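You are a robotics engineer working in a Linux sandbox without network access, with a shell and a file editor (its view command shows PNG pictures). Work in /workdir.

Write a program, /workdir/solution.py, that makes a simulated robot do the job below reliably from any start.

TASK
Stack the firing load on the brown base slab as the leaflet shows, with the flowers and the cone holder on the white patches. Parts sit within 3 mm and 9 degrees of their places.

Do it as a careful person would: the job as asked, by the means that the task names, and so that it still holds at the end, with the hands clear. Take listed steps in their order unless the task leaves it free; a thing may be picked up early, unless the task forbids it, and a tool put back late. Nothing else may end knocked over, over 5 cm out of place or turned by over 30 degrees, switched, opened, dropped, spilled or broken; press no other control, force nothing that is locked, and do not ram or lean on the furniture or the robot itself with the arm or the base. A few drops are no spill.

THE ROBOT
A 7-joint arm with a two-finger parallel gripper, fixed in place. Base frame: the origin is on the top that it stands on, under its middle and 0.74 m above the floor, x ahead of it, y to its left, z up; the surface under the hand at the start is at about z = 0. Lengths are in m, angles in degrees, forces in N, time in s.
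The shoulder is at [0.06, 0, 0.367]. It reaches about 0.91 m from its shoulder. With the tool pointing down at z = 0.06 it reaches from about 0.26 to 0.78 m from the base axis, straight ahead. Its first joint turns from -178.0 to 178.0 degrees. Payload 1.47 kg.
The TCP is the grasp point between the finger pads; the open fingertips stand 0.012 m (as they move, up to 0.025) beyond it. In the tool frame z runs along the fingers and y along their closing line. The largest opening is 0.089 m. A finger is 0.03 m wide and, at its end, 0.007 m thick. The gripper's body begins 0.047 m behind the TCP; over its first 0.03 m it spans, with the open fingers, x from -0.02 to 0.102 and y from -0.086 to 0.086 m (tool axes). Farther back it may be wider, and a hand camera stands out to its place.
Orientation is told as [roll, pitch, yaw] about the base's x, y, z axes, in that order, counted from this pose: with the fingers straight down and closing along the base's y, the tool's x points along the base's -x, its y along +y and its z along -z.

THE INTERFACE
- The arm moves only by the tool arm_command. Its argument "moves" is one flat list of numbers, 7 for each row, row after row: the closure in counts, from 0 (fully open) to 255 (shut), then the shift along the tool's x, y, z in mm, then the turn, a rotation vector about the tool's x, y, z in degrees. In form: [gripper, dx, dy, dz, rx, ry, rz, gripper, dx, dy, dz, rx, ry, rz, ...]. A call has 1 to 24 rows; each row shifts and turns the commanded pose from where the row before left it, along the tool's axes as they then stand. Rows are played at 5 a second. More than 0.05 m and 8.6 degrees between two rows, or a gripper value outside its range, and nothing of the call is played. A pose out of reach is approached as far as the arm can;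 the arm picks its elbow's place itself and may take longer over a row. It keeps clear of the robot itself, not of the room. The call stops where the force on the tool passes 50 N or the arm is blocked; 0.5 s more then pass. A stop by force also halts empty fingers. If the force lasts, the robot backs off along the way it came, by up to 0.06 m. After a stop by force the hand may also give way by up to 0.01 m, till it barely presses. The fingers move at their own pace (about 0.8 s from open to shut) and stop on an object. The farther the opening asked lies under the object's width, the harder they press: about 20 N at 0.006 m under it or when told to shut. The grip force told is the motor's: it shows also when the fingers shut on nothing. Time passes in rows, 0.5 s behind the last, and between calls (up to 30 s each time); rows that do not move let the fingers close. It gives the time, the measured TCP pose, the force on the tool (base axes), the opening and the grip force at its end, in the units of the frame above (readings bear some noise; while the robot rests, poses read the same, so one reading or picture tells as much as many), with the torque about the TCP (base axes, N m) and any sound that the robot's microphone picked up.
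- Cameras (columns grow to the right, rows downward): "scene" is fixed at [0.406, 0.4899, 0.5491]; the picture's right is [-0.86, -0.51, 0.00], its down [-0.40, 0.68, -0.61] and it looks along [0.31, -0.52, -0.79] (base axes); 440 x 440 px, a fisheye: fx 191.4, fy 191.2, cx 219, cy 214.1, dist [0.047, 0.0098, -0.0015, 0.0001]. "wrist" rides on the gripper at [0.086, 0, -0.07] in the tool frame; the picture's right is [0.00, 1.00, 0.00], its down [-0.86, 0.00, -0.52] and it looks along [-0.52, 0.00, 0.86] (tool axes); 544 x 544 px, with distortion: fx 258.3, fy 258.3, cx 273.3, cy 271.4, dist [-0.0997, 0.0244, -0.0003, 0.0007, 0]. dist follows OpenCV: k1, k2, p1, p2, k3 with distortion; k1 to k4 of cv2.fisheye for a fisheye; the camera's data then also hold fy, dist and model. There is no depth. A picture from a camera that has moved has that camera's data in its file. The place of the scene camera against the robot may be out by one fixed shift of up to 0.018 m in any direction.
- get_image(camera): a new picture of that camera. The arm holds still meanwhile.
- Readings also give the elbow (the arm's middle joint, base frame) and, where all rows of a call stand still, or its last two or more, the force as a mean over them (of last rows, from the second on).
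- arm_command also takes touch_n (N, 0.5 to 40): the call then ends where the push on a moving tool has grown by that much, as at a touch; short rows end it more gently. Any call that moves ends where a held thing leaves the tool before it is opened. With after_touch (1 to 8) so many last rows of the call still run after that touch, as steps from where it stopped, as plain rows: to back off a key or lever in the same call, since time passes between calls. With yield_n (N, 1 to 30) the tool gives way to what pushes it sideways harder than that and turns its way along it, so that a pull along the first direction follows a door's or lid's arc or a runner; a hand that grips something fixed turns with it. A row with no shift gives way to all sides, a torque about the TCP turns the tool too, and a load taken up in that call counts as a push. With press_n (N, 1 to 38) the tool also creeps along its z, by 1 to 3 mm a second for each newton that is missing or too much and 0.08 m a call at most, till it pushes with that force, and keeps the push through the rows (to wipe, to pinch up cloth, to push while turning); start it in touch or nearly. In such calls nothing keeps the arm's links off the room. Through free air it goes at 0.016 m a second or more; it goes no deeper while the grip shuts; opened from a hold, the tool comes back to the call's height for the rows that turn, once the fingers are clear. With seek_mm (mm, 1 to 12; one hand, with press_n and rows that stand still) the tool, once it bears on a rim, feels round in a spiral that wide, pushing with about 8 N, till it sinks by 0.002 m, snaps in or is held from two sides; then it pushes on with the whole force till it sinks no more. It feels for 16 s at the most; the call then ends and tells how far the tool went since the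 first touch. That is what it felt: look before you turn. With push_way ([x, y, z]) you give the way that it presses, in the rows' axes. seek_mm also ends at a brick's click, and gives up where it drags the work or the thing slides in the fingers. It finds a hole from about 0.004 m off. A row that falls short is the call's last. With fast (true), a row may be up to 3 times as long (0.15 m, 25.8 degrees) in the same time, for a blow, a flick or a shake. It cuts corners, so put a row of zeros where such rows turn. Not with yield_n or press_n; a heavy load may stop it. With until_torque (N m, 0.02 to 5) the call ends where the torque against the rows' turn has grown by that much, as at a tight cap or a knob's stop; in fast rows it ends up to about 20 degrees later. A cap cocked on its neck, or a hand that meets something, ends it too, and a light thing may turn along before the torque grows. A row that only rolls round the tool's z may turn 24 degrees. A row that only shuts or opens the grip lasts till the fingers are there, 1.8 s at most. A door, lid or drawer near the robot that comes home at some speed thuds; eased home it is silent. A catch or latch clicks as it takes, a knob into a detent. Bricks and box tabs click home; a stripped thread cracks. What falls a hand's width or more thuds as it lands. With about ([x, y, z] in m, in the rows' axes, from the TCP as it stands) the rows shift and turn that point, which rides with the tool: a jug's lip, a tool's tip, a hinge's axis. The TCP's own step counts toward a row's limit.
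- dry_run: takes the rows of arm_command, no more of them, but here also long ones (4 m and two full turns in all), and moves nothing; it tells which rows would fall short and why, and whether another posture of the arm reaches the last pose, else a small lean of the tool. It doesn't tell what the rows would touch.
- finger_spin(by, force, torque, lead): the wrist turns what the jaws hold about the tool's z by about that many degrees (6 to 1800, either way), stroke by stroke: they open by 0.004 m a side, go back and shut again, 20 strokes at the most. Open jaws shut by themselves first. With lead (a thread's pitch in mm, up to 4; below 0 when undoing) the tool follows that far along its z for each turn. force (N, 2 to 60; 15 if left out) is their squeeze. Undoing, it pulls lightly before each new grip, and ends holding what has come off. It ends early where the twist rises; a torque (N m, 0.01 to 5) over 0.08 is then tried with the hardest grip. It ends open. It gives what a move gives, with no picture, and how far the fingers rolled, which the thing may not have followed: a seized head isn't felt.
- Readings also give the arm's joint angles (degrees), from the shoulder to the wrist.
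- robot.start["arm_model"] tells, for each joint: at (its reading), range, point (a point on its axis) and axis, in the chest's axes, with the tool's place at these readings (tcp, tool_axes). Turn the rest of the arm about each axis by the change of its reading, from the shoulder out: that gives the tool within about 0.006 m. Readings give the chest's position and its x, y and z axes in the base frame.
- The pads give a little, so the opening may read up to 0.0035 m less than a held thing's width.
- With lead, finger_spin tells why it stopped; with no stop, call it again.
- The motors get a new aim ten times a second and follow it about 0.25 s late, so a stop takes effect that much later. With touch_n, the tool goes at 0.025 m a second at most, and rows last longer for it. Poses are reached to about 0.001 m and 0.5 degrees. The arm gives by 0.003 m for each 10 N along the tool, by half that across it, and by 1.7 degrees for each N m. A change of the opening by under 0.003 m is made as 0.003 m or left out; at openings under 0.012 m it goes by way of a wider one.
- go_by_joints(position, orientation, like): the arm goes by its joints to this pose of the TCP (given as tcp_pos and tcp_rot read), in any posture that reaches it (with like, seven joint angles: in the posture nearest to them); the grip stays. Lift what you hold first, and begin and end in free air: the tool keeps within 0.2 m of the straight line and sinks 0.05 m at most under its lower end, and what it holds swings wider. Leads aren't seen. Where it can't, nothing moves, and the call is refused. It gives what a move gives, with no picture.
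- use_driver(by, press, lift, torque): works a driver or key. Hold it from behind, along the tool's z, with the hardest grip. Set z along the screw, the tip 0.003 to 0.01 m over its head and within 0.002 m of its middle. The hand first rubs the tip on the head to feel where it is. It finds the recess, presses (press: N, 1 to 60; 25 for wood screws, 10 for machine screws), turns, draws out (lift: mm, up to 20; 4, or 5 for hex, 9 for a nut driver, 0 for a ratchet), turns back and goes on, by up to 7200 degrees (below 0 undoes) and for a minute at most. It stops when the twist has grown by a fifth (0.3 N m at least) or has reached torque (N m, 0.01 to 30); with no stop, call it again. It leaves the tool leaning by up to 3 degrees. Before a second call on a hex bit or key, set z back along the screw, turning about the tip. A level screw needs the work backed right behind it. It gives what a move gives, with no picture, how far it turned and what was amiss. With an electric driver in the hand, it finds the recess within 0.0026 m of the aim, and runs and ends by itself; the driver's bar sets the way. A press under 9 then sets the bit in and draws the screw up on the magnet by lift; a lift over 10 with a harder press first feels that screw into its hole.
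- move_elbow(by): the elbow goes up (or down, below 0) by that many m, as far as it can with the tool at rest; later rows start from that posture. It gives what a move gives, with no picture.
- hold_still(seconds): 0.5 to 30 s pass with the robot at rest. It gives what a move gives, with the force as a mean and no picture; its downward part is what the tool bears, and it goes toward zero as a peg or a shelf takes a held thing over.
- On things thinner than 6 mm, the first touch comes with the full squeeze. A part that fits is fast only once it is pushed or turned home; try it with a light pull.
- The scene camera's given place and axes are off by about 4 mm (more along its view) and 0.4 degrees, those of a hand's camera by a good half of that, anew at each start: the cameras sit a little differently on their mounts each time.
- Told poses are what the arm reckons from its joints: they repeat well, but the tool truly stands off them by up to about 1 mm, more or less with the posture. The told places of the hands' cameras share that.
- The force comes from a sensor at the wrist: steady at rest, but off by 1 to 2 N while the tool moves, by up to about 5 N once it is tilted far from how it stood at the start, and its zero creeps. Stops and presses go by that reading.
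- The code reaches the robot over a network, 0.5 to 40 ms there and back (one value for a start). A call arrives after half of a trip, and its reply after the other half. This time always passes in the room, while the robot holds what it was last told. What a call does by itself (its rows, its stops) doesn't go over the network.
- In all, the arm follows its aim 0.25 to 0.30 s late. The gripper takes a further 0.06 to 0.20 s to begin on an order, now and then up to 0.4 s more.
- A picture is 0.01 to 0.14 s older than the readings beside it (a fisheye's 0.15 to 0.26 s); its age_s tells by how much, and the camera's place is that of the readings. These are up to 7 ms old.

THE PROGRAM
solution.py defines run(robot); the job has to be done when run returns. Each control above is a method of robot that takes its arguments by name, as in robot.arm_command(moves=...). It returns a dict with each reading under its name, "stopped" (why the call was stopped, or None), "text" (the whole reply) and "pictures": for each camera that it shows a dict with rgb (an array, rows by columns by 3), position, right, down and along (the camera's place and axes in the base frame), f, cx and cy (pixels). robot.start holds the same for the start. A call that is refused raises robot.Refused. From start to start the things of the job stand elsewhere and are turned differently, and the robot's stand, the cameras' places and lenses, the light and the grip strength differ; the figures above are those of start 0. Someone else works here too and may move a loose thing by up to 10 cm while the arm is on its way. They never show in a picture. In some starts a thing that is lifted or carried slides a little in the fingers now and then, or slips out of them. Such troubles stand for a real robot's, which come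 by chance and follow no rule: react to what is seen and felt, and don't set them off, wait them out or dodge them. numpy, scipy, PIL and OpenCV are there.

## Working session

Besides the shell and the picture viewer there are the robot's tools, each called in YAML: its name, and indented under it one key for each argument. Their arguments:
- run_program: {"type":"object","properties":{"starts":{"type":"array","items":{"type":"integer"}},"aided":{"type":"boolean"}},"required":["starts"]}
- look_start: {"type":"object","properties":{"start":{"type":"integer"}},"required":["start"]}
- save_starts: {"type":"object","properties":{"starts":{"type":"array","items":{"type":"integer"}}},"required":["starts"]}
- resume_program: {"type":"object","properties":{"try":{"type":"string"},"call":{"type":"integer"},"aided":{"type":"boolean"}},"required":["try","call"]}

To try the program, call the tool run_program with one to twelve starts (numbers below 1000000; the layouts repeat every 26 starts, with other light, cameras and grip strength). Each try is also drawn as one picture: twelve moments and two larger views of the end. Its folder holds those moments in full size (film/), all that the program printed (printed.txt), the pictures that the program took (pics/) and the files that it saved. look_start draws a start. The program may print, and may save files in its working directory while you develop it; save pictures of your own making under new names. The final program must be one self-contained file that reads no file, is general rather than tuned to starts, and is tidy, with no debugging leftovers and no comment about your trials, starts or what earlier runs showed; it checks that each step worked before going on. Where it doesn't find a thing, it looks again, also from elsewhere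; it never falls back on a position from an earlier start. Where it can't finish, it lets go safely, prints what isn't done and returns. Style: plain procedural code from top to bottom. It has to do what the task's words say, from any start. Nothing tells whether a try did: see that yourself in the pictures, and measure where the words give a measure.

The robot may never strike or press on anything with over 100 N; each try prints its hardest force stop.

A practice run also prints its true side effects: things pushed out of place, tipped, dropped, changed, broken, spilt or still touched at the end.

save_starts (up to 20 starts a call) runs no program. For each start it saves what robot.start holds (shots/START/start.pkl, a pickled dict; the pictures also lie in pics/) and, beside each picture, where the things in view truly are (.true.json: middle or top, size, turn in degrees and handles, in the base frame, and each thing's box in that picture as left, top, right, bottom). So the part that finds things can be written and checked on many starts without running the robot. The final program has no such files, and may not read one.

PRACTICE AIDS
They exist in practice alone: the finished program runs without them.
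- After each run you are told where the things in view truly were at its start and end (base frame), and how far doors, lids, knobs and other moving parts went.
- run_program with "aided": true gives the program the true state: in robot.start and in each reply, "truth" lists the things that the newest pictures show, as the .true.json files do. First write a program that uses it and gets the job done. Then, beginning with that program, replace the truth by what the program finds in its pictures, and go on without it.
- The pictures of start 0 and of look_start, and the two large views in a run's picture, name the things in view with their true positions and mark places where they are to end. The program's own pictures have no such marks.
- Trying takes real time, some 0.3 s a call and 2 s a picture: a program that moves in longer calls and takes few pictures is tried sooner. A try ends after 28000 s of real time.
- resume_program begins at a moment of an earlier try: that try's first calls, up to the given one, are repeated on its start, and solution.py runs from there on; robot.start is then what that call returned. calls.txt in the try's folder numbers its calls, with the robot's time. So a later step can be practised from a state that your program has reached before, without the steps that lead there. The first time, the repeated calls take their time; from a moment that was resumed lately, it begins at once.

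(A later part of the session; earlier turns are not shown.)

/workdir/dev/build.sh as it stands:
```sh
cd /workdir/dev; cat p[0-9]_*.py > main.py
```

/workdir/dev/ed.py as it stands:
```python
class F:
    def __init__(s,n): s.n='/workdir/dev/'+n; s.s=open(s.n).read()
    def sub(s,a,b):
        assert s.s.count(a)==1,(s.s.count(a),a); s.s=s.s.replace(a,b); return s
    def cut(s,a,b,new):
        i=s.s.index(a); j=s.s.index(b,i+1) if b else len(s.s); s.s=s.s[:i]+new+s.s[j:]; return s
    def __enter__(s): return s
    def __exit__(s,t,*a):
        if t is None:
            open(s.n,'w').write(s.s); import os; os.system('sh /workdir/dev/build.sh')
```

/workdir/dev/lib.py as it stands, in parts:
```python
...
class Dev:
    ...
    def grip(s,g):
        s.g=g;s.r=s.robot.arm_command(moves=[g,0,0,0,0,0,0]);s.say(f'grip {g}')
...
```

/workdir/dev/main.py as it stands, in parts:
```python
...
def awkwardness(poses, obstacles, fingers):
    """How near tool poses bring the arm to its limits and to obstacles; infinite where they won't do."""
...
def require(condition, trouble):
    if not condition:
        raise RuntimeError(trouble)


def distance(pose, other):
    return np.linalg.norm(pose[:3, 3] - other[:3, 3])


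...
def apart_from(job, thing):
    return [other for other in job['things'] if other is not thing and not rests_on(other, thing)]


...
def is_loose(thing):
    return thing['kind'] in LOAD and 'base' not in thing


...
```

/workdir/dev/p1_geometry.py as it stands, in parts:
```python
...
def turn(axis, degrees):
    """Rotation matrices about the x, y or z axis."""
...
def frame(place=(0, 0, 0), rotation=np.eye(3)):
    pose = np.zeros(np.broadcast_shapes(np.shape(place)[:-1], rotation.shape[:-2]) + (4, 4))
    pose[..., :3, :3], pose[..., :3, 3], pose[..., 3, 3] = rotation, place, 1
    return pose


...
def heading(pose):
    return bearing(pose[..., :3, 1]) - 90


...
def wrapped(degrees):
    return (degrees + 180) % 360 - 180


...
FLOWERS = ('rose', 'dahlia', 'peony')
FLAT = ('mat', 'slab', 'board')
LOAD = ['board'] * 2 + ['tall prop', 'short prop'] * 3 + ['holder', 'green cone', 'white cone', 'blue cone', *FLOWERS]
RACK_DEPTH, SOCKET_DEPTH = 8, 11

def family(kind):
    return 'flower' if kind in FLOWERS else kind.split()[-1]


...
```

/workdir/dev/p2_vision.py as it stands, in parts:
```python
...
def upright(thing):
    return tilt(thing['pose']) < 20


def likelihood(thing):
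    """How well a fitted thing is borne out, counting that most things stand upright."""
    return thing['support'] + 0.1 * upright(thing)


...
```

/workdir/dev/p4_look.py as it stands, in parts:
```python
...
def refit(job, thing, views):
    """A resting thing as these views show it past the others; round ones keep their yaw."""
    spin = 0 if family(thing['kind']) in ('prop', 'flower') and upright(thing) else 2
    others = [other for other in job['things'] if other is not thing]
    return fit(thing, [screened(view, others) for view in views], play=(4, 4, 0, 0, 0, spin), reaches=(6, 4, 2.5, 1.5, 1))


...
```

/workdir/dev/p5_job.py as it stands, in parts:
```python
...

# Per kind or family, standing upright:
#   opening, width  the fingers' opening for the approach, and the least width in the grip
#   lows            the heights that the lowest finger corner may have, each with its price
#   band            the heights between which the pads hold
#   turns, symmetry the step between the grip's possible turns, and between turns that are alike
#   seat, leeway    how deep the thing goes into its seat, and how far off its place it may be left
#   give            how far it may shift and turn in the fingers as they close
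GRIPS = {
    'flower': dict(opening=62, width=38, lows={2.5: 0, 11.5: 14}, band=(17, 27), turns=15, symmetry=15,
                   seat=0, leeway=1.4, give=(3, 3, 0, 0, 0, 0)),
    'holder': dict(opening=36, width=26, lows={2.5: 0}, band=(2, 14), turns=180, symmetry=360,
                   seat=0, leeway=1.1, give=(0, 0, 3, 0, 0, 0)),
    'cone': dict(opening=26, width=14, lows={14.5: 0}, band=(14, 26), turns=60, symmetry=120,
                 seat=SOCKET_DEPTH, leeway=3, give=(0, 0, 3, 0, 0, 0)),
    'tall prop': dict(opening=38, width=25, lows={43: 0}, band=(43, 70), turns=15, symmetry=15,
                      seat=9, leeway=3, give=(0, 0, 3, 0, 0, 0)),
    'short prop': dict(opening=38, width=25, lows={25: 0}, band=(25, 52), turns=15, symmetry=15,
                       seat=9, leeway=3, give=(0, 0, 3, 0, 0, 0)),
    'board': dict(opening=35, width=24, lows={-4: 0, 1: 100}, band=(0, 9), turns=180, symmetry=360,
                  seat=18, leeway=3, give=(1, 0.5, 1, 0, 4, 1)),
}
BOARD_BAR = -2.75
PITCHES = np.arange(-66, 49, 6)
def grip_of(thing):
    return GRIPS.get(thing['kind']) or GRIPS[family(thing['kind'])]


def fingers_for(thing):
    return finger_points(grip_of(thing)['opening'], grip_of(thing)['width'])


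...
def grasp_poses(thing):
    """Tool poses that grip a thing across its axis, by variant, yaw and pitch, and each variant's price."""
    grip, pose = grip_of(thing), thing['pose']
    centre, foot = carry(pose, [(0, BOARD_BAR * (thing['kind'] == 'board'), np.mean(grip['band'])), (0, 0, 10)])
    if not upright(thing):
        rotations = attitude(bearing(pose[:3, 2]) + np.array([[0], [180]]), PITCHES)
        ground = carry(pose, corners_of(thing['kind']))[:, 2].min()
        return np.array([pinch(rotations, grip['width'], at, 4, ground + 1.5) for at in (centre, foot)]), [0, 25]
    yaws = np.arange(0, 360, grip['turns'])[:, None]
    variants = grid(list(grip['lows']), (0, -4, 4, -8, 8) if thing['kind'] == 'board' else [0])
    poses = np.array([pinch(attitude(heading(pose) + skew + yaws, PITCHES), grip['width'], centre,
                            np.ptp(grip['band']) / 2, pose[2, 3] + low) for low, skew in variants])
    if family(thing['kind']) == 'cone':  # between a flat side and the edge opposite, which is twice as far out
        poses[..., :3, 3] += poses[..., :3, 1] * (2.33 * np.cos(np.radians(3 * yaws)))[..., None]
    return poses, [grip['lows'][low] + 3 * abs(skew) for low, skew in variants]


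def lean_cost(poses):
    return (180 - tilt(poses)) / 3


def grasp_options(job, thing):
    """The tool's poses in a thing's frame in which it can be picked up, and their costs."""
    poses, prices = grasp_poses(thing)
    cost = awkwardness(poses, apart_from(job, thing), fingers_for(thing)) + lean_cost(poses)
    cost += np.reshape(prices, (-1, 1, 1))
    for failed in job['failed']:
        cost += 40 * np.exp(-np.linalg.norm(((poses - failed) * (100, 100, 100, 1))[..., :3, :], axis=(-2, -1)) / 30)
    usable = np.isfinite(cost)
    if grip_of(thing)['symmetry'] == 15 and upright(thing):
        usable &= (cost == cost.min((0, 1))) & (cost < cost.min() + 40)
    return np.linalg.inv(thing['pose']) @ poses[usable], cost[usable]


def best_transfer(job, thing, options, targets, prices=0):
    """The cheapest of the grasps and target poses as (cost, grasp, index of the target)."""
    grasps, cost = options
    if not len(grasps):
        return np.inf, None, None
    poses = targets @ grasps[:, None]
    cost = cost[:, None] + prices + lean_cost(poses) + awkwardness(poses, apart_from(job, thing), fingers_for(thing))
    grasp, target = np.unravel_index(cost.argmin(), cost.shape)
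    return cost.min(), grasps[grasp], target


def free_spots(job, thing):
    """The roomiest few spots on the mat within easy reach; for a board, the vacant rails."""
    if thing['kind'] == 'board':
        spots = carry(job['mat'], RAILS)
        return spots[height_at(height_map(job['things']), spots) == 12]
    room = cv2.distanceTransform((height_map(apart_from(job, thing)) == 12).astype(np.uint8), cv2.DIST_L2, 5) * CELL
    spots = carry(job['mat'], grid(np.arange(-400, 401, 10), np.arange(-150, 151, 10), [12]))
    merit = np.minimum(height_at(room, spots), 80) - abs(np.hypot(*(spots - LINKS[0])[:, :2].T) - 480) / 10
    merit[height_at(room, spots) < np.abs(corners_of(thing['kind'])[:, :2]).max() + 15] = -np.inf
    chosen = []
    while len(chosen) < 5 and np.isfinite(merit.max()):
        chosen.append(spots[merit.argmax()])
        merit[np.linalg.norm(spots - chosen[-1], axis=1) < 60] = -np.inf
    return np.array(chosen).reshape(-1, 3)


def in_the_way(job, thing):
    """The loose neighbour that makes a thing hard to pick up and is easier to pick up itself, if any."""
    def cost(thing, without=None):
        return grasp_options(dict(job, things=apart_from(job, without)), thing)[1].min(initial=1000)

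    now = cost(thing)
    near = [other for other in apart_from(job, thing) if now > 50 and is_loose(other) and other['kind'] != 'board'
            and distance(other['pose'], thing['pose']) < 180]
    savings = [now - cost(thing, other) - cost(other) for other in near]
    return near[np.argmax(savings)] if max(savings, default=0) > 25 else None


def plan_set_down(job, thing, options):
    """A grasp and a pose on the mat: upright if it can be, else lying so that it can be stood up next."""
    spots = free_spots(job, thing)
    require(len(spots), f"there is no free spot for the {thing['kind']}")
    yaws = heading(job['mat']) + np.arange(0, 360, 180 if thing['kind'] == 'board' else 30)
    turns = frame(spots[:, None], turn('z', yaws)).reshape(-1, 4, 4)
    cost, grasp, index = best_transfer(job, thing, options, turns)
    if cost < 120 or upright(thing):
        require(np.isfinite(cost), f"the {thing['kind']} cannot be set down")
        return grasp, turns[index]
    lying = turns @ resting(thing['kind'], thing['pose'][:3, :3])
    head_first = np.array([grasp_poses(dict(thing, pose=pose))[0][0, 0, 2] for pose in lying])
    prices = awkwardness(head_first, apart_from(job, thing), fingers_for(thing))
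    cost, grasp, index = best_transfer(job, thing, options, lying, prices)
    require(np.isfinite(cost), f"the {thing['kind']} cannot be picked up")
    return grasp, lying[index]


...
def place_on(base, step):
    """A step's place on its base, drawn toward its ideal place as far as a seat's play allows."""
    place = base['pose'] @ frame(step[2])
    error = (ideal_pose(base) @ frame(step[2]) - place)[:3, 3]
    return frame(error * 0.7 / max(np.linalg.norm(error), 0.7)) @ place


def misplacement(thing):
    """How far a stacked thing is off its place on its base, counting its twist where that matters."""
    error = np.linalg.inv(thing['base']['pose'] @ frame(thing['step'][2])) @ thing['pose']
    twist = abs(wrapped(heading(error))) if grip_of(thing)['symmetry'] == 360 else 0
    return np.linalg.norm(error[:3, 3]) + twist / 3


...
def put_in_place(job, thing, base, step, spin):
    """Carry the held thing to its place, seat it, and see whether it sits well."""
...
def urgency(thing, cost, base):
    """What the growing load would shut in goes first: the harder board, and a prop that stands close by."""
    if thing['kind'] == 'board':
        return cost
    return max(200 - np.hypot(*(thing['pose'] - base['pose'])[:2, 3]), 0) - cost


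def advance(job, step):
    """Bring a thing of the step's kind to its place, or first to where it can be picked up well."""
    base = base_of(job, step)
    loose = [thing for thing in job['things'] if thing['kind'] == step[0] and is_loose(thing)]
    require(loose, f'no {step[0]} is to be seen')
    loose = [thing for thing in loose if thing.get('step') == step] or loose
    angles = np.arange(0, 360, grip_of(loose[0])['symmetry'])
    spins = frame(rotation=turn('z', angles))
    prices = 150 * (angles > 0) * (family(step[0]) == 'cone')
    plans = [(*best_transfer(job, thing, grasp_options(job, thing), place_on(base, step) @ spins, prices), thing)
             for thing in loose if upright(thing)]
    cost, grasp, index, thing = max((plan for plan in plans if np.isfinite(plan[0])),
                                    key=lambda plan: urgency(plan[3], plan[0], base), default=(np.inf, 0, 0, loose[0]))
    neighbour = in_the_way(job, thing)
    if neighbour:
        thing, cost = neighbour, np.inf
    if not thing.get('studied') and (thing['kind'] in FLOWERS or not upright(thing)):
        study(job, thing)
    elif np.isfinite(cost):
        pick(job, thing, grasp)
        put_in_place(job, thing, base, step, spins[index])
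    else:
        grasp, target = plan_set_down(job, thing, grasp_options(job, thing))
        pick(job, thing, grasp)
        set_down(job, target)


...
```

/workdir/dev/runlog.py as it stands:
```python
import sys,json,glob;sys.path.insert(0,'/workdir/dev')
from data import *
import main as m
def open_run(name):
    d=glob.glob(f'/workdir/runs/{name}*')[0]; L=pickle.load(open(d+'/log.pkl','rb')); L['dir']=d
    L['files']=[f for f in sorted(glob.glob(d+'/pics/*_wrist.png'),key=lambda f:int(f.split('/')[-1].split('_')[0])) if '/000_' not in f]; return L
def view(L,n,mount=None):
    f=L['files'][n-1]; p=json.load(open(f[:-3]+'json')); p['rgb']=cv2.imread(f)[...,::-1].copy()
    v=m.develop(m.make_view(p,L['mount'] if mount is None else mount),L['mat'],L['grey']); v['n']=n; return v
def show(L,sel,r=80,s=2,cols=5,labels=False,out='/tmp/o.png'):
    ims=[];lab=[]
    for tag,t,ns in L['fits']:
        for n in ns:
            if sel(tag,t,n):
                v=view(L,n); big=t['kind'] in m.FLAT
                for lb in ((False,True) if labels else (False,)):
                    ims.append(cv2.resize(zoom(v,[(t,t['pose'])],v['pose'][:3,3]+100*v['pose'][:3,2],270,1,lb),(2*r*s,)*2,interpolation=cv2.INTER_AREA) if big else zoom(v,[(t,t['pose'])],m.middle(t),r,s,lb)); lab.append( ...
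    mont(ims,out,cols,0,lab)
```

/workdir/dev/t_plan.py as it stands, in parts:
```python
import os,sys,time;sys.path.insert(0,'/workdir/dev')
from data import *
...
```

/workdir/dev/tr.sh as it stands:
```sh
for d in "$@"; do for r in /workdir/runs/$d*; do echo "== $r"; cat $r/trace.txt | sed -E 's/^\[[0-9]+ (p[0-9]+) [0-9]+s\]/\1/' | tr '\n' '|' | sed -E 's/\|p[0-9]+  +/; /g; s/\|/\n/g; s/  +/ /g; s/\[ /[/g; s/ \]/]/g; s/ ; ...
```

```bash
cd /workdir/dev; cat > /tmp/e.py <<'EOF'
import sys; sys.path.insert(0,'/workdir/dev')
from ed import F
with F('p5_job.py') as f:
    f.cut("# Per kind or family, standing upright","BOARD_BAR = ",'''# Per kind or family, standing upright:
#   opening, width  the fingers' opening for the approach, and the least width in the grip
#   lows            the heights that the lowest finger corner may have, each with its price
#   band            the heights between which the pads hold
#   give            how far the thing may shift and turn in the fingers as they close
#   seat, leeway    how deep it goes into its seat, and how far off its place it may be left
GRIPS = {
    'flower': dict(opening=62, width=38, lows={2.5: 0, 11.5: 14}, band=(17, 27), give=(3, 3, 0, 0, 0, 0),
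                   seat=0, leeway=1.4),
    'holder': dict(opening=36, width=26, lows={2.5: 0}, band=(2, 14), give=(0, 0, 3, 0, 0, 0),
                   seat=0, leeway=1.1),
    'cone': dict(opening=26, width=14, lows={14.5: 0}, band=(14, 26), give=(0, 0, 3, 0, 0, 0),
                 seat=SOCKET_DEPTH, leeway=3),
    'tall prop': dict(opening=38, width=25, lows={43: 0}, band=(43, 70), give=(0, 0, 3, 0, 0, 0),
                      seat=9, leeway=3),
    'short prop': dict(opening=38, width=25, lows={25: 0}, band=(25, 52), give=(0, 0, 3, 0, 0, 0),
                       seat=9, leeway=3),
    'board': dict(opening=35, width=24, lows={-4: 0, 1: 100}, band=(0, 9), give=(1, 0.5, 1, 0, 4, 1),
                  seat=18, leeway=3),
}
''')
    f.sub("yaws = np.arange(0, 360, grip['turns'])[:, None]","yaws = np.arange(0, 360, 15 if is_round(thing) else 180)[:, None]")
    f.sub("np.cos(np.radians(3 * yaws))","np.cos(np.radians(yaws))")
    f.sub("if grip_of(thing)['symmetry'] == 15 and upright(thing):","if is_round(thing):")
    f.sub("    twist = abs(wrapped(heading(error))) if grip_of(thing)['symmetry'] == 360 else 0\n","    twist = 0 if is_round(thing) else abs(wrapped(heading(error)))\n")
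    f.cut("    angles = np.arange(0, 360, grip_of(loose[0])","    cost, grasp, index, thing = max(",'''    spins = frame(rotation=turn('z', np.arange(0, 360, 15 if family(step[0]) in ROUND else 360)))
    plans = [(*best_transfer(job, thing, grasp_options(job, thing), place_on(base, step) @ spins), thing)
             for thing in loose if upright(thing)]
''')
with F('p4_look.py') as f:
    f.sub('''    spin = 0 if family(thing['kind']) in ('prop', 'flower') and upright(thing) else 2
''','''    spin = 0 if is_round(thing) else 2
''')
with F('p2_vision.py') as f:
    f.sub('''def likelihood(thing):''','''def is_round(thing):
    """Whether a thing is the same from all sides, as it stands."""
    return family(thing['kind']) in ROUND and upright(thing)


def likelihood(thing):''')
with F('p1_geometry.py') as f:
    f.sub("FLAT = ('mat', 'slab', 'board')\n","FLAT = ('mat', 'slab', 'board')\nROUND = ('prop', 'flower')\n")
EOF
python /tmp/e.py; (N=8 python t_plan.py 0 1 2 3 4 5 6 7 8 9 10 11 12 > /tmp/pl1.txt 2>&1 &  N=8 python t_plan.py 14 16 17 18 19 20 21 22 23 24 25 > /tmp/pl2.txt 2>&1; wait); cat /tmp/pl1.txt /tmp/pl2.txt | grep -v "s $"
```

```text
1 19 11s tall prop ASIDE: 2 p6 q4 55 > 0 p6 q4 109
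7 19 10s short prop ASIDE: 2 p0 q4 111 > 0 p0 q4 134
8 19 11s tall prop ASIDE: 0 p0 q4 117 > 0 p0 q4 131
9 19 11s tall prop ASIDE: 2 p0 q4 99 > 0 p0 q4 131 | blue cone: 119 p0 q4 113 > 29 p0 q4 104
11 19 9s short prop ASIDE: 2 p0 q4 93 > 0 p0 q4 123
20 19 8s white cone ASIDE: 6 p-36 q4 82 > 0 p-36 q4 133
24 19 11s short prop ASIDE: 2 p0 q4 115 > 0 p0 q4 127
```

```bash
cd /workdir/dev; cat > /tmp/e.py <<'EOF'
import sys; sys.path.insert(0,'/workdir/dev')
from ed import F
with F('p5_job.py') as f:
    f.cut("def best_transfer","def free_spots",'''def best_transfer(job, thing, options, targets, prices=0):
    """The cheapest of the grasps and target poses as (cost, grasp, target)."""
    grasps, cost = options
    if not len(grasps):
        return np.inf, None, None
    poses = targets @ grasps[:, None]
    cost = cost[:, None] + prices + lean_cost(poses) + awkwardness(poses, apart_from(job, thing), fingers_for(thing))
    grasp, target = np.unravel_index(cost.argmin(), cost.shape)
    return cost.min(), grasps[grasp], targets[target]


''')
    f.cut("def in_the_way","def plan_set_down",'''def in_the_way(job, thing, targets):
    """The loose neighbour that makes a thing hard to move and is easier to pick up itself, if any."""
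    def effort(without):
        rest = dict(job, things=[other for other in job['things'] if not any(other is gone for gone in without)])
        options = grasp_options(rest, thing)
        return min(best_transfer(rest, thing, options, targets)[:1] if upright(thing) else options[1], default=np.inf)

    near = [other for other in apart_from(job, thing) if is_loose(other) and other['kind'] != 'board'
            and distance(other['pose'], thing['pose']) < 180]
    now = min(effort([]), 1000)
    if now < 50 or effort(near) > now - 25:
        return None
    # Whose absence helps most counts first, then who hinders most when all the others are gone.
    merits = [-min(effort([other]), now) + min(effort([rest for rest in near if rest is not other]), now) / 2
              - grasp_options(job, other)[1].min(initial=5000) for other in near]
    return near[np.argmax(merits)]


''')
    f.sub('''    cost, grasp, index = best_transfer(job, thing, options, turns)
    if cost < 120 or upright(thing):
        require(np.isfinite(cost), f"the {thing['kind']} cannot be set down")
        return grasp, turns[index]
''','''    cost, grasp, target = best_transfer(job, thing, options, turns)
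    if cost < 120 or upright(thing):
        require(np.isfinite(cost), f"the {thing['kind']} cannot be set down")
        return grasp, target
''')
    f.sub('''    cost, grasp, index = best_transfer(job, thing, options, lying, prices)
    require(np.isfinite(cost), f"the {thing['kind']} cannot be picked up")
    return grasp, lying[index]
''','''    cost, grasp, target = best_transfer(job, thing, options, lying, prices)
    require(np.isfinite(cost), f"the {thing['kind']} cannot be picked up")
    return grasp, target
''')
    f.cut("    spins = frame(rotation=turn('z', np.arange(0, 360, 15 if family","    if neighbour:",'''    targets = place_on(base, step) @ frame(rotation=turn('z', np.arange(0, 360, 15 if family(step[0]) in ROUND else 360)))
    plans = [(*best_transfer(job, thing, grasp_options(job, thing), targets), thing) for thing in loose if upright(thing)]
    cost, grasp, target, thing = max((plan for plan in plans if np.isfinite(plan[0])),
                                     key=lambda plan: urgency(plan[3], plan[0], base), default=(np.inf, 0, 0, loose[0]))
    neighbour = in_the_way(job, thing, targets)
''')
    f.sub("put_in_place(job, thing, base, step, spins[index])","put_in_place(job, thing, base, step, np.linalg.inv(targets[0]) @ target)")
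EOF
python /tmp/e.py; (python t_plan.py 0 1 2 3 4 5 6 7 8 9 10 11 12 > /tmp/pl1.txt 2>&1 &  python t_plan.py 14 16 17 18 19 20 21 22 23 24 25 > /tmp/pl2.txt 2>&1; wait); cat /tmp/pl1.txt /tmp/pl2.txt | sed 's/ q4 [0-9]*//g'
```

```text
0 19 38s 
1 19 36s tall prop ASIDE: 2 p6 > 0 p6
2 19 31s board: 4 p42 > 2 p42 | short prop ASIDE: 0 p-30 > 0 p-30 | short prop ASIDE: 0 p54 > 0 p-36
3 19 24s board: 4 p48 > 3 p48 | peony ASIDE: 0 p-36 > 0 p33
4 19 26s short prop ASIDE: 4 p-24 > 0 p-24 | short prop ASIDE: 0 p48 > 0 p-42
5 19 22s short prop ASIDE: 11 p-30 > 0 p-30 | short prop ASIDE: 0 p48 > 0 p-42
6 19 28s board: 0 p54 > 6 p54
7 19 31s short prop ASIDE: 2 p0 > 0 p0 | board: 2 p48 > 3 p48
8 19 32s tall prop ASIDE: 0 p0 > 0 p0 | board: 79 p48 > 6 p48
9 19 40s tall prop ASIDE: 2 p0 > 0 p0 | short prop ASIDE: 0 p0 > 0 p0 | board: 13 p48 > 2 p48
10 19 29s board: 4 p48 > 3 p48
11 19 36s short prop ASIDE: 2 p0 > 0 p0 | board: 46 p42 > 2 p42
12 19 28s peony: 47 p-12 > 0 p-12
14 19 33s board: 28 p48 > 2 p48
16 19 38s board: 14 p48 > 2 p48
17 19 31s board: 4 p48 > 3 p48 | short prop ASIDE: 0 p-24 > 0 p66
18 19 32s board: 4 p48 > 3 p48
19 19 35s board: 18 p48 > 2 p48
20 19 33s tall prop ASIDE: 0 p0 > 0 p0 | board: 4 p48 > 3 p48
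21 19 33s peony ASIDE: 2 p0 > 0 p0 | board: 0 p42 > 6 p42
22 19 26s short prop ASIDE: 71 p-24 > 0 p-24 | short prop ASIDE: 0 p48 > 0 p-42
23 19 29s board: 42 p42 > 2 p42
24 19 31s short prop ASIDE: 2 p0 > 0 p0 | board: 4 p48 > 3 p48
25 19 40s short prop ASIDE: 0 p0 > 0 p0 | tall prop ASIDE: 0 p48 > 0 p48 | tall prop ASIDE: 0 p-12 > 0 p78
```

run_program:
  starts: [8,2]
  aided: true

```text
start 8: the program ran to its end; ended at 1012 s after 744 calls; force stops 0; side effects: none; picture: runs/017_start8/film.png
truly, at the start (base frame, m): kiln base slab middle [0.48, 0.385, 0.026], turned 180.0 degrees; tall kiln prop middle [0.255, 0.48, 0.056], turned 67.0 degrees; tall kiln prop middle [0.084, 0.302, 0.056], turned -36.0 degrees; tall kiln prop middle [0.209, 0.422, 0.056], turned 90.0 degrees; kiln shelf board middle [0.73, 0.488, 0.029], turned 180.0 degrees; short kiln prop middle [0.606, 0.469, 0.047], turned 20.0 degrees; short kiln prop middle [0.194, 0.309, 0.047], turned -23.0 degrees; short kiln prop middle [0.203, 0.261, 0.047], turned 32.0 degrees; kiln shelf board middle [0.73, 0.323, 0.029], turned 180.0 degrees; unfired rose middle [0.086, 0.545, 0.03], turned 26.0 degrees; unfired dahlia middle [0.082, 0.43, 0.028], turned -131.0 degrees; unfired peony middle [0.328, 0.46, 0.03], turned -34.0 degrees; cone holder middle [0.48, 0.515, 0.02], turned -180.0 degrees; green firing cone middle [0.16, 0.518, 0.041], turned 180.0 degrees; white firing cone middle [0.3, 0.518, 0.041], turned 180.0 degrees; blue firing cone middle [0.23, 0.518, 0.041], turned 180.0 degrees
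truly, at the end (base frame, m): kiln base slab middle [0.48, 0.385, 0.026], turned 180.0 degrees; kiln shelf board middle [0.73, 0.488, 0.029], turned 180.0 degrees; short kiln prop middle [0.48, 0.334, 0.144], turned 58.0 degrees; short kiln prop middle [0.553, 0.432, 0.144], turned -32.0 degrees; short kiln prop middle [0.408, 0.432, 0.144], turned 43.0 degrees; kiln shelf board middle [0.48, 0.385, 0.105], turned 179.0 degrees; unfired dahlia middle [0.533, 0.365, 0.125], turned -168.0 degrees; unfired peony middle [0.426, 0.367, 0.127], turned -39.0 degrees; cone holder middle [0.481, 0.428, 0.038], turned 179.0 degrees; kiln ware board middle [0.48, 0.405, 0.012], turned 180.0 degrees
Setback: the hand did not get where it was sent
Setback: the hand did not get where it was sent
Setback: the hand did not get where it was sent
Setback: the hand did not get where it was sent
Setback: the hand did not get where it was sent
Setback: the hand did not get where it was sent
Setback: the hand did not get where it was sent
Setback: the hand did not get where it was sent
Setback: the hand did not get where it was sent
Setback: the hand did not get where it was sent
Not done: the board is not in its place on the board.
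calls 744 pics 172 1384s {'arm_command': 599, 'go_by_joints': 387, 'hold_still': 161, 'get_image': 142}

start 2: the program ran to its end; ended at 759 s after 561 calls; force stops 0; side effects: none; picture: runs/017_start2/film.png
truly, at the start (base frame, m): kiln base slab middle [0.628, -0.076, 0.026], turned 142.0 degrees; tall kiln prop middle [0.509, -0.128, 0.056], turned 27.0 degrees; tall kiln prop middle [0.441, 0.303, 0.056], turned 140.0 degrees; tall kiln prop middle [0.293, 0.175, 0.056], turned -116.0 degrees; kiln shelf board middle [0.855, -0.172, 0.029], turned 135.0 degrees; short kiln prop middle [0.263, -0.002, 0.013], turned -50.0 degrees; short kiln prop middle [0.348, 0.089, 0.047], turned -2.0 degrees; short kiln prop middle [0.389, 0.144, 0.047], turned -120.0 degrees; kiln shelf board middle [0.738, -0.288, 0.029], turned 135.0 degrees; unfired rose middle [0.442, 0.174, 0.03], turned -135.0 degrees; unfired dahlia middle [0.381, 0.223, 0.028], turned -80.0 degrees; unfired peony middle [0.516, 0.133, 0.03], turned -131.0 degrees; cone holder middle [0.643, 0.088, 0.02], turned 159.0 degrees; green firing cone middle [0.477, 0.255, 0.041], turned 135.0 degrees; white firing cone middle [0.575, 0.155, 0.041], turned 135.0 degrees; blue firing cone middle [0.526, 0.205, 0.041], turned 135.0 degrees
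truly, at the end (base frame, m): kiln base slab middle [0.628, -0.076, 0.026], turned 142.0 degrees; tall kiln prop middle [0.601, 0.005, 0.074], turned -144.0 degrees; kiln shelf board middle [0.628, -0.077, 0.105], turned 142.0 degrees; short kiln prop middle [0.601, 0.005, 0.144], turned -99.0 degrees; short kiln prop middle [0.714, -0.084, 0.144], turned 18.0 degrees; short kiln prop middle [0.598, -0.116, 0.144], turned -118.0 degrees; kiln shelf board middle [0.628, -0.076, 0.166], turned 142.0 degrees; unfired rose middle [0.567, -0.064, 0.048], turned -62.0 degrees; unfired peony middle [0.575, -0.057, 0.127], turned -110.0 degrees; cone holder middle [0.655, -0.043, 0.038], turned 143.0 degrees; blue firing cone middle [0.631, -0.025, 0.063], turned 142.0 degrees; kiln ware board middle [0.621, -0.052, 0.012], turned 135.0 degrees; firing load leaflet middle [0.418, -0.258, 0.133], turned 137.0 degrees
Setback: the rose slipped out of the fingers
Setback: it found no way there; nothing moved
calls 561 pics 108 1112s {'arm_command': 581, 'go_by_joints': 242, 'hold_still': 111, 'get_image': 94}
```

```bash
cd /workdir/dev; sh tr.sh 017 | cut -c1-260
```

```text
== /workdir/runs/017_start2
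p9 survey short prop L 0.60, peony 0.49 19
p13 mount [0.18, -0.99, -0.7, -0.16, -0.04, -0.07]
p16 study rose s0.69 tilt 0
p16 PICK rose [444 174 30] y-176 p0; rose s0.82/17 [-0.3 -0.1]
p17 STOP arm_command stopped in row 3: the held thing left the tool; the commanded pose is now the measured one
p17 ## Setback: the rose slipped out of the fingers
p23 survey short prop L 0.75, peony 0.46 19
p26 study rose s0.72 tilt 0
p26 PICK rose [447 175 30] y-174 p0; rose s0.53/17 [0.5 -0.6]; w44.0; hand s0.96 [0.3 -1.5 0.]; slab s0.76 [-0.1 0.1]; gap 0.4 [0.6 0.2]; slab s0.90 [0.3 -0.3]; rose s0.89/19 [-0.3 0.2]; off [0.3 0.]
p29 PICK holder [643 88 19] y-201 p0; holder s0.93 [-0. -0.2]; w26.0; hand s0.60 [0. -0. -0.2]; slab s0.64 [0. -0.4]; gap -1.2 [0.7 0.2]; slab s0.59 [0.5 0.4]; holder s0.90 [-0.1 -0.]; off [0.1 0.1]
p32 PICK green [479 257 41] y-227 p0; green s0.85 [0.4 -0.6]; w14.1; hand s0.39 [-0. 0. 0.4]; holder s0.96 [-0.2 0.]; gap 0.5 [0.5 -0.2]; slab s0.64 [-0.4 -0.]; holder s0.96 [1.4 0.1]; green s0.83 [0.2 -0.5]; off [-1.5 -0.5]
p35 PICK white [577 157 41] y-225 p0; white s0.74 [0. -0.2]; w14.1; hand s0.10 [0. 0. 0.]; holder s0.93 [-0. -0.2]; gap 0.2 [0.9 -0.1]; slab s0.66 [0.3 0.1]; holder s0.93 [0.6 0.2]
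p38 CHECK; slab s0.82 [-0.7 0.]; holder s0.89 [0.6 -0.]; rose s0.58/33 [-0.2 0.4]; white s0.84 [0.3 -0.4]; green s0.92 [-0.7 0.6]; off [0.1 0.5]
p40 PICK holder [656 -43 37] y-218 p0; holder s0.98 [0.3 -0.1]; w26.0; hand s0.16 [0. -0. -0.]; slab s0.64 [0.5 -0.2]; gap -0.0 [0.3 0.2]; slab s0.69 [0.2 0.3]; holder s0.95 [0.4 -0.]; off [-0.3 -0.2]
p43 PICK blue [528 207 41] y-227 p0; blue s0.87 [0.5 -0.5]; w13.6; hand s0.44 [-0. -0. 1.6]; holder s0.97 [-0.5 0.1]; gap 1.4 [0.1 0.2]; slab s0.75 [-0.1 -0.2]; holder s0.98 [0.5 0.3]; blue s0.97/37 [-0.1 0.4]; off [0.1 -0.6]
p46 CHECK; slab s0.80 [-0.4 0.2]; rose s0.58/33 [0.1 -0.]; holder s0.99 [0.7 0.1]; blue s0.95 [-0.6 0.1]; white s0.86 [-0.1 -0.1]; green s0.91 [-0.2 0.2]
p48 PICK tall [509 -127 56] y-234 p0; tall s0.91 [0.7 -1.1]; w24.9; hand s0.62 [0. -0. -0.2]; slab s0.63 [0.1 -0.8]; gap -0.4 [0.4 -0.5]; slab s0.65 [0.1 0.3]; tall s0.68 [1. -0.6]; off [-1.2 -0.1]
p51 PICK tall [442 304 56] y-232 p0; tall s0.81 [0.9 -1.1]; w24.4; hand s0.52 [-0. -0. -0.7]; slab s0.74 [-0.1 0.2]; gap -0.3 [0.6 -0.3]; slab s0.62 [0.7 -0.]; tall s0.77 [-0.5 -0.4]; off [0.2 0.6]
p54 PICK tall [293 176 56] y-190 p12; tall s0.79 [1.4 -0.1]; w24.0; hand s0.37 [-0. -0. -4.2]; slab s0.69 [-0.5 -0.1]; gap -0.2 [0.5 -0.3]; slab s0.75 [0.1 0.1]; tall s0.73 [0.4 -0.7]; off [-0.8 0.3]
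p57 CHECK; slab s0.80 [-0.2 0.2]; rose s0.61/33 [-0.4 0.4]; holder s0.95 [-0.1 0.2]; tall s0.80 [-0.2 0.6]; tall s0.87 [-0.8 0.5]; tall s0.67 [-0.1 0.9]; blue s0.94 [-0.1 -0.]; white s0.85 [-0. 0.]; green s0.90 [-0.1 -0.]
p59 PICK board [856 -172 28] y-225 p-42; board s0.93 [0. -0.2]; w24.0; hand s0.94 [0. -0.1 -0.6] ry-0.3; gap 0.0 [-0.1 -1.2]; board s0.92 [-0.1 -1.]; off [-0.6 0.8]
p65 study dahlia s0.85 tilt 0
p65 PICK dahlia [381 224 27] y-134 p0; dahlia s0.93/14 [-0.3 0.2]; w47.5; hand s0.93 [0.2 -0.4 0.]; board s0.86 [0.2 0.3]; gap 0.2 [0.3 -0.2]; board s0.85 [0.1 -0.1]; dahlia s0.93/15 [0.4 -0.1]; off [-0.5 -0.1]
p71 study peony s0.60 tilt 0
p71 PICK peony [518 134 30] y-134 p0; peony s0.50/12 [-0.9 0.3]; w44.0; hand s0.92 [-0.1 0.6 0.]; board s0.92 [-0.2 0.2]; gap 0.1 [0.8 0.6]; board s0.83 [-0. 0.4]; peony s0.89/19 [0.5 0.7]; off [0.3 -1.1]
p74 CHECK; board s0.84 [0.1 -0.3]; dahlia s1.00/14 [0.3 -0.2]; peony s0.66/29 [-0.1 0.3]
p76 PICK short [389 145 47] y-217 p0; short s0.85 [0.6 -0.5]; w24.9; hand s0.40 [0. -0. -0.2]; board s0.84 [-0.1 -0.2]; gap -0.3 [0.7 -0.7]; board s0.83 [0. -0.1]; short s0.42 [1.4 -0.7]; off [-1.7 -0.2]
p79 PICK short [348 89 47] y-163 p6; short s0.89 [1.2 0.2]; w24.4; hand s0.36 [0. -0. -0.2]; board s0.79 [0.1 0.]; gap -0.1 [0.3 0.1]; board s0.67 [0.1 0.1]; short s0.46 [0.3 0.2]; off [-0.4 -0.2]
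p85 study short prop s0.72 tilt 91
p85 PICK short [263 -2 11] y-140 p24 lying; short s0.85 [0. -0.2]; w24.4; SET DOWN [515.8 116.2 25.2] tilt 91; hand s0.52 [-0. 0. 0.4]; gap -0.8 [0.2 -0.3] 
p90 study short prop s0.79 tilt 90
p90 PICK short [481 122 24] y-186 p-54 lying; short s0.76 [-0.1 0.1]; w24.4; SET DOWN [530.2 69.8 12.] tilt 0
p91 REFUSED go_by_joints it found no way there; nothing moved [21. 34.4 -0. 95.7 -23.6 79.7 -31.1]
p91 ## Setback: it found no way there; nothing moved; SET DOWN [411. 191.1 12.] tilt 0; hand s0.60 [0. 0. -0.8]; gap -0.7 [-0.2 -0.4] 
p92 CHECK; board s0.83 [-0.1 0.1]; dahlia s1.00/14 [-0.2 0.]; short s0.52 [-0.7 -0.7]; short s0.41 [-1.2 0.7]; peony s0.76/29 [-0. -0.2]
p100 survey 19
p100 PICK short [411 190 47] y-230 p0; short s0.89 [0.5 -0.6]; w24.4; hand s0.36 [0. -0. -0.7]; board s0.74 [-0. 0.2]; gap 1.7 [0. -0.1]; board s0.76 [0.1 -0.]; short s0.64 [0.7 0.6]; off [-0.3 -1.]
p103 CHECK; board s0.83 [-0.1 -0.3]; short s0.56 [-0.4 -0.5]; dahlia s1.00/14 [0.1 -0.1]; short s0.54 [0. 0.]; short s0.44 [0.1 0.2]; peony s0.73/26 [-0. -0.1]
p105 PICK board [739 -288 28] y-225 p-12; board s0.90 [-0.2 -0.6]; w25.3; hand s0.92 [-0.7 -0.4 -0.4]; gap -0.6 [-0.1 -0.2]; board s0.84 [-0.1 -0.2]; off [-0.2 0.3]
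calls 561 pics 108 1112s {'arm_command': 581, 'go_by_joints': 242, 'hold_still': 111, 'get_image': 94}
== /workdir/runs/017_start8
p9 survey tall prop 0.55, tall prop 0.55, blue cone 0.52, tall prop 0.50, peony 0.47, rose 0.45 19
p13 mount [1.81, 0.36, -3.79, -0.14, -0.16, -0.36]
p16 study rose s0.74 tilt 0
p16 PICK rose [85 545 30] y-172 p0; rose s0.87/19 [-0.7 -0.1]; w45.5; hand s0.85 [0. 0.1 0.]; slab s0.78 [0.1 0.3]; gap 0.2 [0.3 0.]; slab s0.74 [-0.3 -0.]; rose s0.86/20 [0.7 0.4]; off [-0.7 -0.4]
p19 PICK holder [480 516 19] y-180 p0; holder s0.96 [-0.3 -0.7]; w26.1; hand s0.90 [-0. 0. 1.2]; slab s0.72 [0.5 -0.3]; gap 0.5 [0.4 0.4]; slab s0.68 [-0.3 0.3]; holder s0.96 [0.6 0.4]; off [-0.6 -0.4]
p22 PICK green [160 520 41] y-177 p0; green s0.92 [-0. 0.]; w13.9; hand s0.43 [0. 0. 1.9]; holder s0.94 [0.2 -0.1]; gap 2.1 [-0.2 0.2]; gap 2.0 [-0.2 0.5]; slab s0.81 [0.2 -0.2]; holder s0.95 [-1. 0.7]; green s0.88 [1.4 0.4]; off [-0.5 -0.6]
p25 PICK white [300 520 41] y-178 p0; white s0.80 [-0.5 -0.3]; w13.5; hand s0.10 [0. 0. 0.]; holder s0.93 [-0.1 -0.2]; gap -0.0 [0.2 -0.1]; slab s0.72 [-0.1 -0.2]; holder s1.00 [0.4 0.]; white s0.92/39 [-0.6 -0.1]; off [0.2 -0.]
p28 PICK blue [230 520 41] y-56 p0; blue s0.75 [0.8 -0.7]; w13.9; hand s0.32 [0. 0. 1.4]; holder s0.94 [0.1 0.2]; gap 1.5 [-0. 0.2]; slab s0.78 [-0.2 0.]; holder s0.98 [0.8 0.1]; blue s0.94/36 [-0. 0.2]; off [-0.9 -1.]
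p31 CHECK; slab s0.71 [0.5 0.3]; holder s0.99 [-0.1 0.1]; rose s0.66/31 [0. 0.3]; blue s0.85 [0.2 -0.3]; green s0.86 [-0.7 -0.]; white s0.82 [0.4 -0.2]
p33 PICK tall [209 422 56] y-198 p0; tall s0.92 [0.2 -0.3]; w24.4; hand s0.75 [0. 0. -0.4]; slab s0.64 [-0.1 -0.2]; gap 0.5 [-0. 0.4]; slab s0.66 [0.1 0.2]; tall s0.84 [-0.4 0.2]; off [0.4 -0.2]
p36 PICK tall [255 480 56] y-196 p0; tall s0.82 [-0.1 -0.4]; w24.8; hand s0.64 [-0. -0. 0.1]; slab s0.92 [-0.4 -0.2]; gap 0.1 [0.6 -0.]; slab s0.79 [0.2 -0.]; tall s0.89 [0.2 0.5]; off [-0.2 -0.5]
p39 PICK tall [84 302 56] y-88 p6; tall s0.91 [0.4 -0.1]; w24.8; hand s0.35 [-0. -0. 0.3]; slab s0.94 [0.3 -0.2]; gap 1.5 [-0.3 -0.5]; slab s0.84 [-0.2 -0.]; tall s0.83 [0.8 0.4]; off [-0.8 -0.4]
p42 CHECK; slab s0.61 [0.3 0.2]; holder s1.00 [-0.2 0.2]; tall s0.87 [0.2 -0.1]; tall s0.80 [-0.6 -0.2]; rose s0.61/30 [-0.2 0.1]; tall s0.92 [-0.1 0.2]; green s0.89 [0. -0.]; blue s0.85 [-0. 0.1]; white s0.84 [0. 0.1]
p44 PICK board [731 323 28] y-180 p-12; board s0.93 [-0.5 0.2]; w25.1; hand s0.96 [-0.6 -0.2 0.3] ry0.1; gap 0.5 [0.4 0.]; board s0.91 [0.3 0.4]; off [-0.3 -0.4]
p50 study dahlia s0.89 tilt 0
p50 PICK dahlia [82 430 28] y-144 p0; dahlia s0.92/13 [-0.2 -0.5]; w48.5; hand s1.00 [0.8 0.1 0.]; board s0.94 [0.2 -0.1]; gap 0.1 [0.3 0.2]; board s0.95 [0.1 0.3]; dahlia s1.00/15 [0.8 0.3]; off [-0.9 -0.6]
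p56 study peony s0.60 tilt 0
p56 PICK peony [327 460 30] y-70 p0; peony s0.88/16 [0.5 -0.7]; w45.2; hand s0.92 [-0.3 2.1 0.]; board s0.81 [0.5 -0.2]; gap 0.3 [0.4 -0.2]; board s0.93 [0. -0.1]; peony s0.94/17 [0.3 0.]; off [-0.6 -0.1]
p59 CHECK; board s0.88 [-0.2 0.3]; dahlia s1.00/15 [0.6 -0.3]; peony s1.00/29 [-0.1 0.6]
p61 PICK short [607 469 47] y-157 p-6; short s0.97 [-0.2 0.1]; w24.8; hand s0.40 [-0. -0. 0.4]; board s0.83 [-0. -0.3]; gap 0.7 [0.3 0.3]; board s0.86 [-0.1 0.1]; short s0.59 [0.5 -0.1]; off [-0.5 -0.1]
p64 PICK short [194 309 47] y-86 p0; short s0.81 [0.5 -0.6]; w24.8; hand s0.20 [0. 0. 0.]; board s0.86 [-0. -0.1]; gap 0.0 [-0. -0.4]; board s0.76 [0.1 -0.3]; short s0.42 [0.2 1.2]; off [-0.4 -0.9]
p67 PICK short [203 262 47] y-116 p6; short s0.86 [0.6 -0.2]; w24.8; hand s0.37 [-0. -0. 1.]; board s0.85 [0.2 0.]; gap 0.9 [-0.1 0.1]; board s0.78 [-0.1 -0.]; short s0.51 [0.1 0.1]; off [-0.3 -0.1]
p70 CHECK; board s0.86 [-0.1 0.4]; dahlia s0.93/15 [0.1 -0.1]; short s0.47 [0.1 -0.5]; short s0.52 [-0.3 -0.2]; peony s0.96/28 [-0.2 -0.1]; short s0.46 [-0.2 0.1]
p72 PICK board [731 488 28] y-176 p-48; board s0.87 [-0.9 -0.4]
p73 STOP arm_command stopped in row 7: the arm was blocked (hand on something outside); the commanded pose is now the measured one
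p73 ## Setback: the hand did not get where it was sent
p73 CHECK; board s0.89 [0.2 -0.]; dahlia s0.93/15 [0.2 -0.1]; short s0.55 [0.2 -0.1]; short s0.50 [-0.1 -0.]; peony s0.86/29 [-0.1 -0.1]; short s0.47 [0.1 -0.]
p81 survey 19
p81 CHECK; board s0.86 [-0. 0.2]; dahlia s1.00/15 [-0.1 0.1]; short s0.52 [-0.1 -0.]; short s0.49 [-0.1 0.]; peony s0.90/29 [0.1 -0.]; short s0.47 [0. 0.]
p83 PICK board [731 488 28] y-176 p-48; board s0.88 [-1.1 -0.4]
p84 STOP arm_command stopped in row 11: the arm was blocked (hand on something outside); the commanded pose is now the measured one
p84 ## Setback: the hand did not get where it was sent
p84 CHECK; board s0.91 [-0.7 -1.]; dahlia s0.93/15 [-0.8 -0.4]; short s0.51 [-0. -0.2]; short s0.51 [0. 0.1]; peony s0.97/29 [-0.3 -0.1]; short s0.53 [0.3 -0.2]
p92 survey 19
p92 CHECK; board s0.89 [-0.2 0.]; dahlia s1.00/15 [0. -0.]; short s0.49 [0.1 0.]; short s0.49 [0. -0.1]; peony s0.97/29 [0.1 0.1]; short s0.46 [-0.1 0.2]
p94 PICK board [731 488 28] y-176 p-48; board s0.90 [-1. -0.5]
p95 STOP arm_command stopped in row 7: the arm was blocked; the commanded pose is now the measured one
p95 ## Setback: the hand did not get where it was sent
p95 CHECK; board s0.87 [0.1 0.1]; dahlia s0.93/15 [0. -0.1]; short s0.52 [0.1 -0.1]; short s0.46 [-0.1 -0.1]; peony s0.82/28 [-0.2 0.1]; short s0.47 [0.1 -0.1]
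p103 survey 19
p103 CHECK; board s0.84 [-0. 0.]; dahlia s0.93/15 [0.1 0.2]; short s0.50 [-0.2 0.1]; short s0.49 [0.2 0.2]; peony s0.93/29 [0.1 -0.2]; short s0.50 [-0.1 -0.]
p105 PICK board [731 488 28] y-176 p-48; board s0.88 [-0.9 -0.2]
p106 STOP arm_command stopped in row 10: the arm was blocked (hand on something outside); the commanded pose is now the measured one
p106 ## Setback: the hand did not get where it was sent
p106 CHECK; board s0.86 [0.1 -0.2]; dahlia s0.93/15 [-0.2 -0.1]; short s0.55 [0. -0.4]; short s0.48 [-0. 0.1]; peony s0.96/28 [0. -0.]; short s0.49 [-0. -0.]
p114 survey 19
p114 CHECK; board s0.90 [-0. 0.2]; dahlia s1.00/15 [0.2 -0.1]; short s0.55 [-0. -0.]; short s0.48 [-0.2 -0.]; peony s0.93/29 [-0.1 -0.]; short s0.49 [-0. 0.]
p116 PICK board [731 488 28] y-176 p-48; board s0.87 [-0.9 -0.2]
p117 STOP arm_command stopped in row 11: the arm was blocked (hand on something outside); the commanded pose is now the measured one
p117 ## Setback: the hand did not get where it was sent
p117 CHECK; board s0.89 [-0.2 0.1]; dahlia s1.00/15 [-0.4 -0.3]; short s0.55 [0. 0.]; short s0.50 [0.1 0.]; peony s0.93/28 [0. -0.2]; short s0.57 [-0.1 -0.4]
p125 survey 19
p125 CHECK; board s0.88 [0.1 0.1]; dahlia s1.00/15 [-0.1 -0.]; short s0.52 [0.1 0.1]; short s0.47 [0.1 0.]; peony s0.97/29 [0. -0.]; short s0.53 [0. 0.1]
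p127 PICK board [731 488 28] y-176 p-48; board s0.87 [-0.9 -0.4]
p128 STOP arm_command stopped in row 11: the arm was blocked (hand on something outside); the commanded pose is now the measured one
p128 ## Setback: the hand did not get where it was sent
p128 CHECK; board s0.85 [0. -0.8]; dahlia s0.93/15 [-0.8 -0.4]; short s0.48 [0.3 1.6]; short s0.48 [0. -0.2]; peony s1.00/29 [0.4 -0.2]; short s0.51 [0.1 0.6]
p136 survey 19
p136 CHECK; board s0.86 [-0. 0.1]; dahlia s1.00/15 [0.2 0.]; short s0.46 [-0.1 0.1]; short s0.46 [-0.2 -0.]; peony s0.93/29 [-0.1 -0.]; short s0.50 [0. 0.1]
p138 PICK board [731 488 28] y-176 p-48; board s0.87 [-0.9 -0.5]
p139 STOP arm_command stopped in row 11: the arm was blocked (hand on something outside); the commanded pose is now the measured one
p139 ## Setback: the hand did not get where it was sent
p139 CHECK; board s0.82 [-0.2 0.3]; dahlia s1.00/15 [-0.1 0.]; short s0.43 [0.1 -0.1]; short s0.50 [0.4 0.2]; peony s0.97/29 [0.2 0.1]; short s0.49 [0.1 -0.1]
p147 survey 19
p147 CHECK; board s0.86 [0.1 -0.1]; dahlia s1.00/15 [0. -0.1]; short s0.60 [0. -0.1]; short s0.49 [-0.3 0.]; peony s0.97/29 [-0.1 -0.1]; short s0.51 [-0. 0.1]
p149 PICK board [731 488 28] y-176 p-48; board s0.89 [-1. -0.4]
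p150 STOP arm_command stopped in row 7: the arm was blocked; the commanded pose is now the measured one
p150 ## Setback: the hand did not get where it was sent
p150 CHECK; board s0.90 [0.1 0.]; dahlia s0.93/15 [0. -0.1]; short s0.52 [-0. 0.]; short s0.49 [-0.1 -0.1]; peony s0.97/29 [-0.1 0.2]; short s0.52 [-0. 0.1]
p158 survey 19
p158 CHECK; board s0.89 [-0. 0.1]; dahlia s0.93/15 [0.1 0.2]; short s0.51 [-0. -0.]; short s0.50 [0.1 -0.]; peony s0.93/29 [-0.1 -0.1]; short s0.53 [0.2 -0.2]
p160 PICK board [731 488 28] y-176 p-48; board s0.89 [-0.9 -0.5]
p161 STOP arm_command stopped in row 11: the arm was blocked (hand on something outside); the commanded pose is now the measured one
p161 ## Setback: the hand did not get where it was sent
p161 CHECK; board s0.86 [0. 0.2]; dahlia s0.93/15 [-0.4 -0.2]; short s0.55 [-0.3 -0.8]; short s0.50 [-0.1 0.1]; peony s0.90/29 [-0.2 -0.2]; short s0.54 [-0.1 -0.3]
p169 survey 19
p169 CHECK; board s0.91 [-0. 0.1]; dahlia s1.00/15 [0.3 -0.2]; short s0.56 [0.1 -0.1]; short s0.46 [-0.2 -0.]; peony s0.79/29 [-0. 0.1]; short s0.52 [-0.1 0.2]
p171 PICK board [731 488 28] y-176 p-48; board s0.89 [-1. -0.4]
p172 STOP arm_command stopped in row 11: the arm was blocked (hand on something outside); the commanded pose is now the measured one
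p172 ## Setback: the hand did not get where it was sent
p172 ## Not done: the board is not in its place on the board.
calls 744 pics 172 1384s {'arm_command': 599, 'go_by_joints': 387, 'hold_still': 161, 'get_image': 142}
```

```bash
cd /workdir/runs/017_start8; ls . film | head -40; grep -n "blocked" calls.txt | head -3 | cut -c1-400; n=$(grep -n "blocked" calls.txt | head -1 | cut -d: -f1); sed -n "$((n-6)),$((n))p" calls.txt | cut -c1-250; grep -m1 "p73 " trace.txt | cut -c1-60
```

```text
.:
calls.txt
film
film.png
log.pkl
pics
printed.txt
solution.py
trace.txt

film:
00_0s.png
01_50s.png
02_88s.png
03_125s.png
04_174s.png
05_241s.png
06_342s.png
07_474s.png
08_648s.png
09_758s.png
10_890s.png
11_1012s.png
[398 p73 546s]   board s0.87 [-0.9 -0.4]sed: invalid option -- '6'
Usage: sed [OPTION]... {script-only-if-no-other-script} [input-file]...

  -n, --quiet, --silent
                 suppress automatic printing of pattern space
      --debug
                 annotate program execution
  -e script, --expression=script
                 add the script to the commands to be executed
  -f script-file, --file=script-file
                 add the contents of script-file to the commands to be executed
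  --follow-symlinks
                 follow symlinks when processing in place
  -i[SUFFIX], --in-place[=SUFFIX]
                 edit files in place (makes backup if SUFFIX supplied)
  -l N, --line-length=N
                 specify the desired line-wrap length for the 'l' command
  --posix
                 disable all GNU extensions.
  -E, -r, --regexp-extended
                 use extended regular expressions in the script
                 (for portability use POSIX -E).
  -s, --separate
                 consider files as separate rather than as a single,
                 continuous long stream.
      --sandbox
                 operate in sandbox mode (disable e/r/w commands).
  -u, --unbuffered
                 load minimal amounts of data from the input files and flush
                 the output buffers more often
  -z, --null-data
                 separate lines by NUL characters
      --help     display this help and exit
      --version  output version information and exit

If no -e, --expression, -f, or --file option is given, then the first
non-option argument is taken as the sed script to interpret.  All
remaining arguments are names of input files; if no input files are
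specified, then the standard input is read.

GNU sed home page: <https://www.gnu.org/software/sed/>.
General help using GNU software: <https://www.gnu.org/gethelp/>.
```

```bash
cd /workdir/runs/017_start8; sed -n 394,404p calls.txt | cut -c1-200; cat > /tmp/s.py <<'EOF'
import sys;sys.path.insert(0,'/workdir/dev')
from runlog import *
L=open_run('017_start8')
for e in L['err']:
    if 394<=e[0]<=402: print(e)
EOF
python /tmp/s.py
```

```text
394 539.8 s arm_command
395 543.7 s go_by_joints
396 544.8 s arm_command
397 545.9 s hold_still
398 545.9 s get_image
399 546.8 s arm_command
400 548.8 s arm_command
401 551.9 s arm_command
402 553.9 s go_by_joints
403 554.9 s hold_still
404 555.0 s get_image
(394, False, array([ 0.28, -0.04, -0.17]), array([489.3, 374.1, 278.1]))
(395, False, array([ 0.23,  0.26, -0.1 ]), array([723.5, 490.9, 159.9]))
(396, False, array([-0.17,  0.16, -0.02]), array([723.1, 490.8, 112.8]))
(397, False, array([0.08, 0.01, 0.09]), array([723.3, 490.7, 112.9]))
(399, False, array([-0.13, -0.23,  0.28]), array([722.2, 490. , 108.1]))
(400, True, array([ 0.87,  0.17, 30.78]), array([723.2, 490.4,  78.6]))
(401, False, array([ 0. ,  0.2, -0.7]), array([723.2, 490.6, 279.3]))
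(402, False, array([-0.21, -0.1 , -0.73]), array([470.6, 393.9, 277.7]))
```

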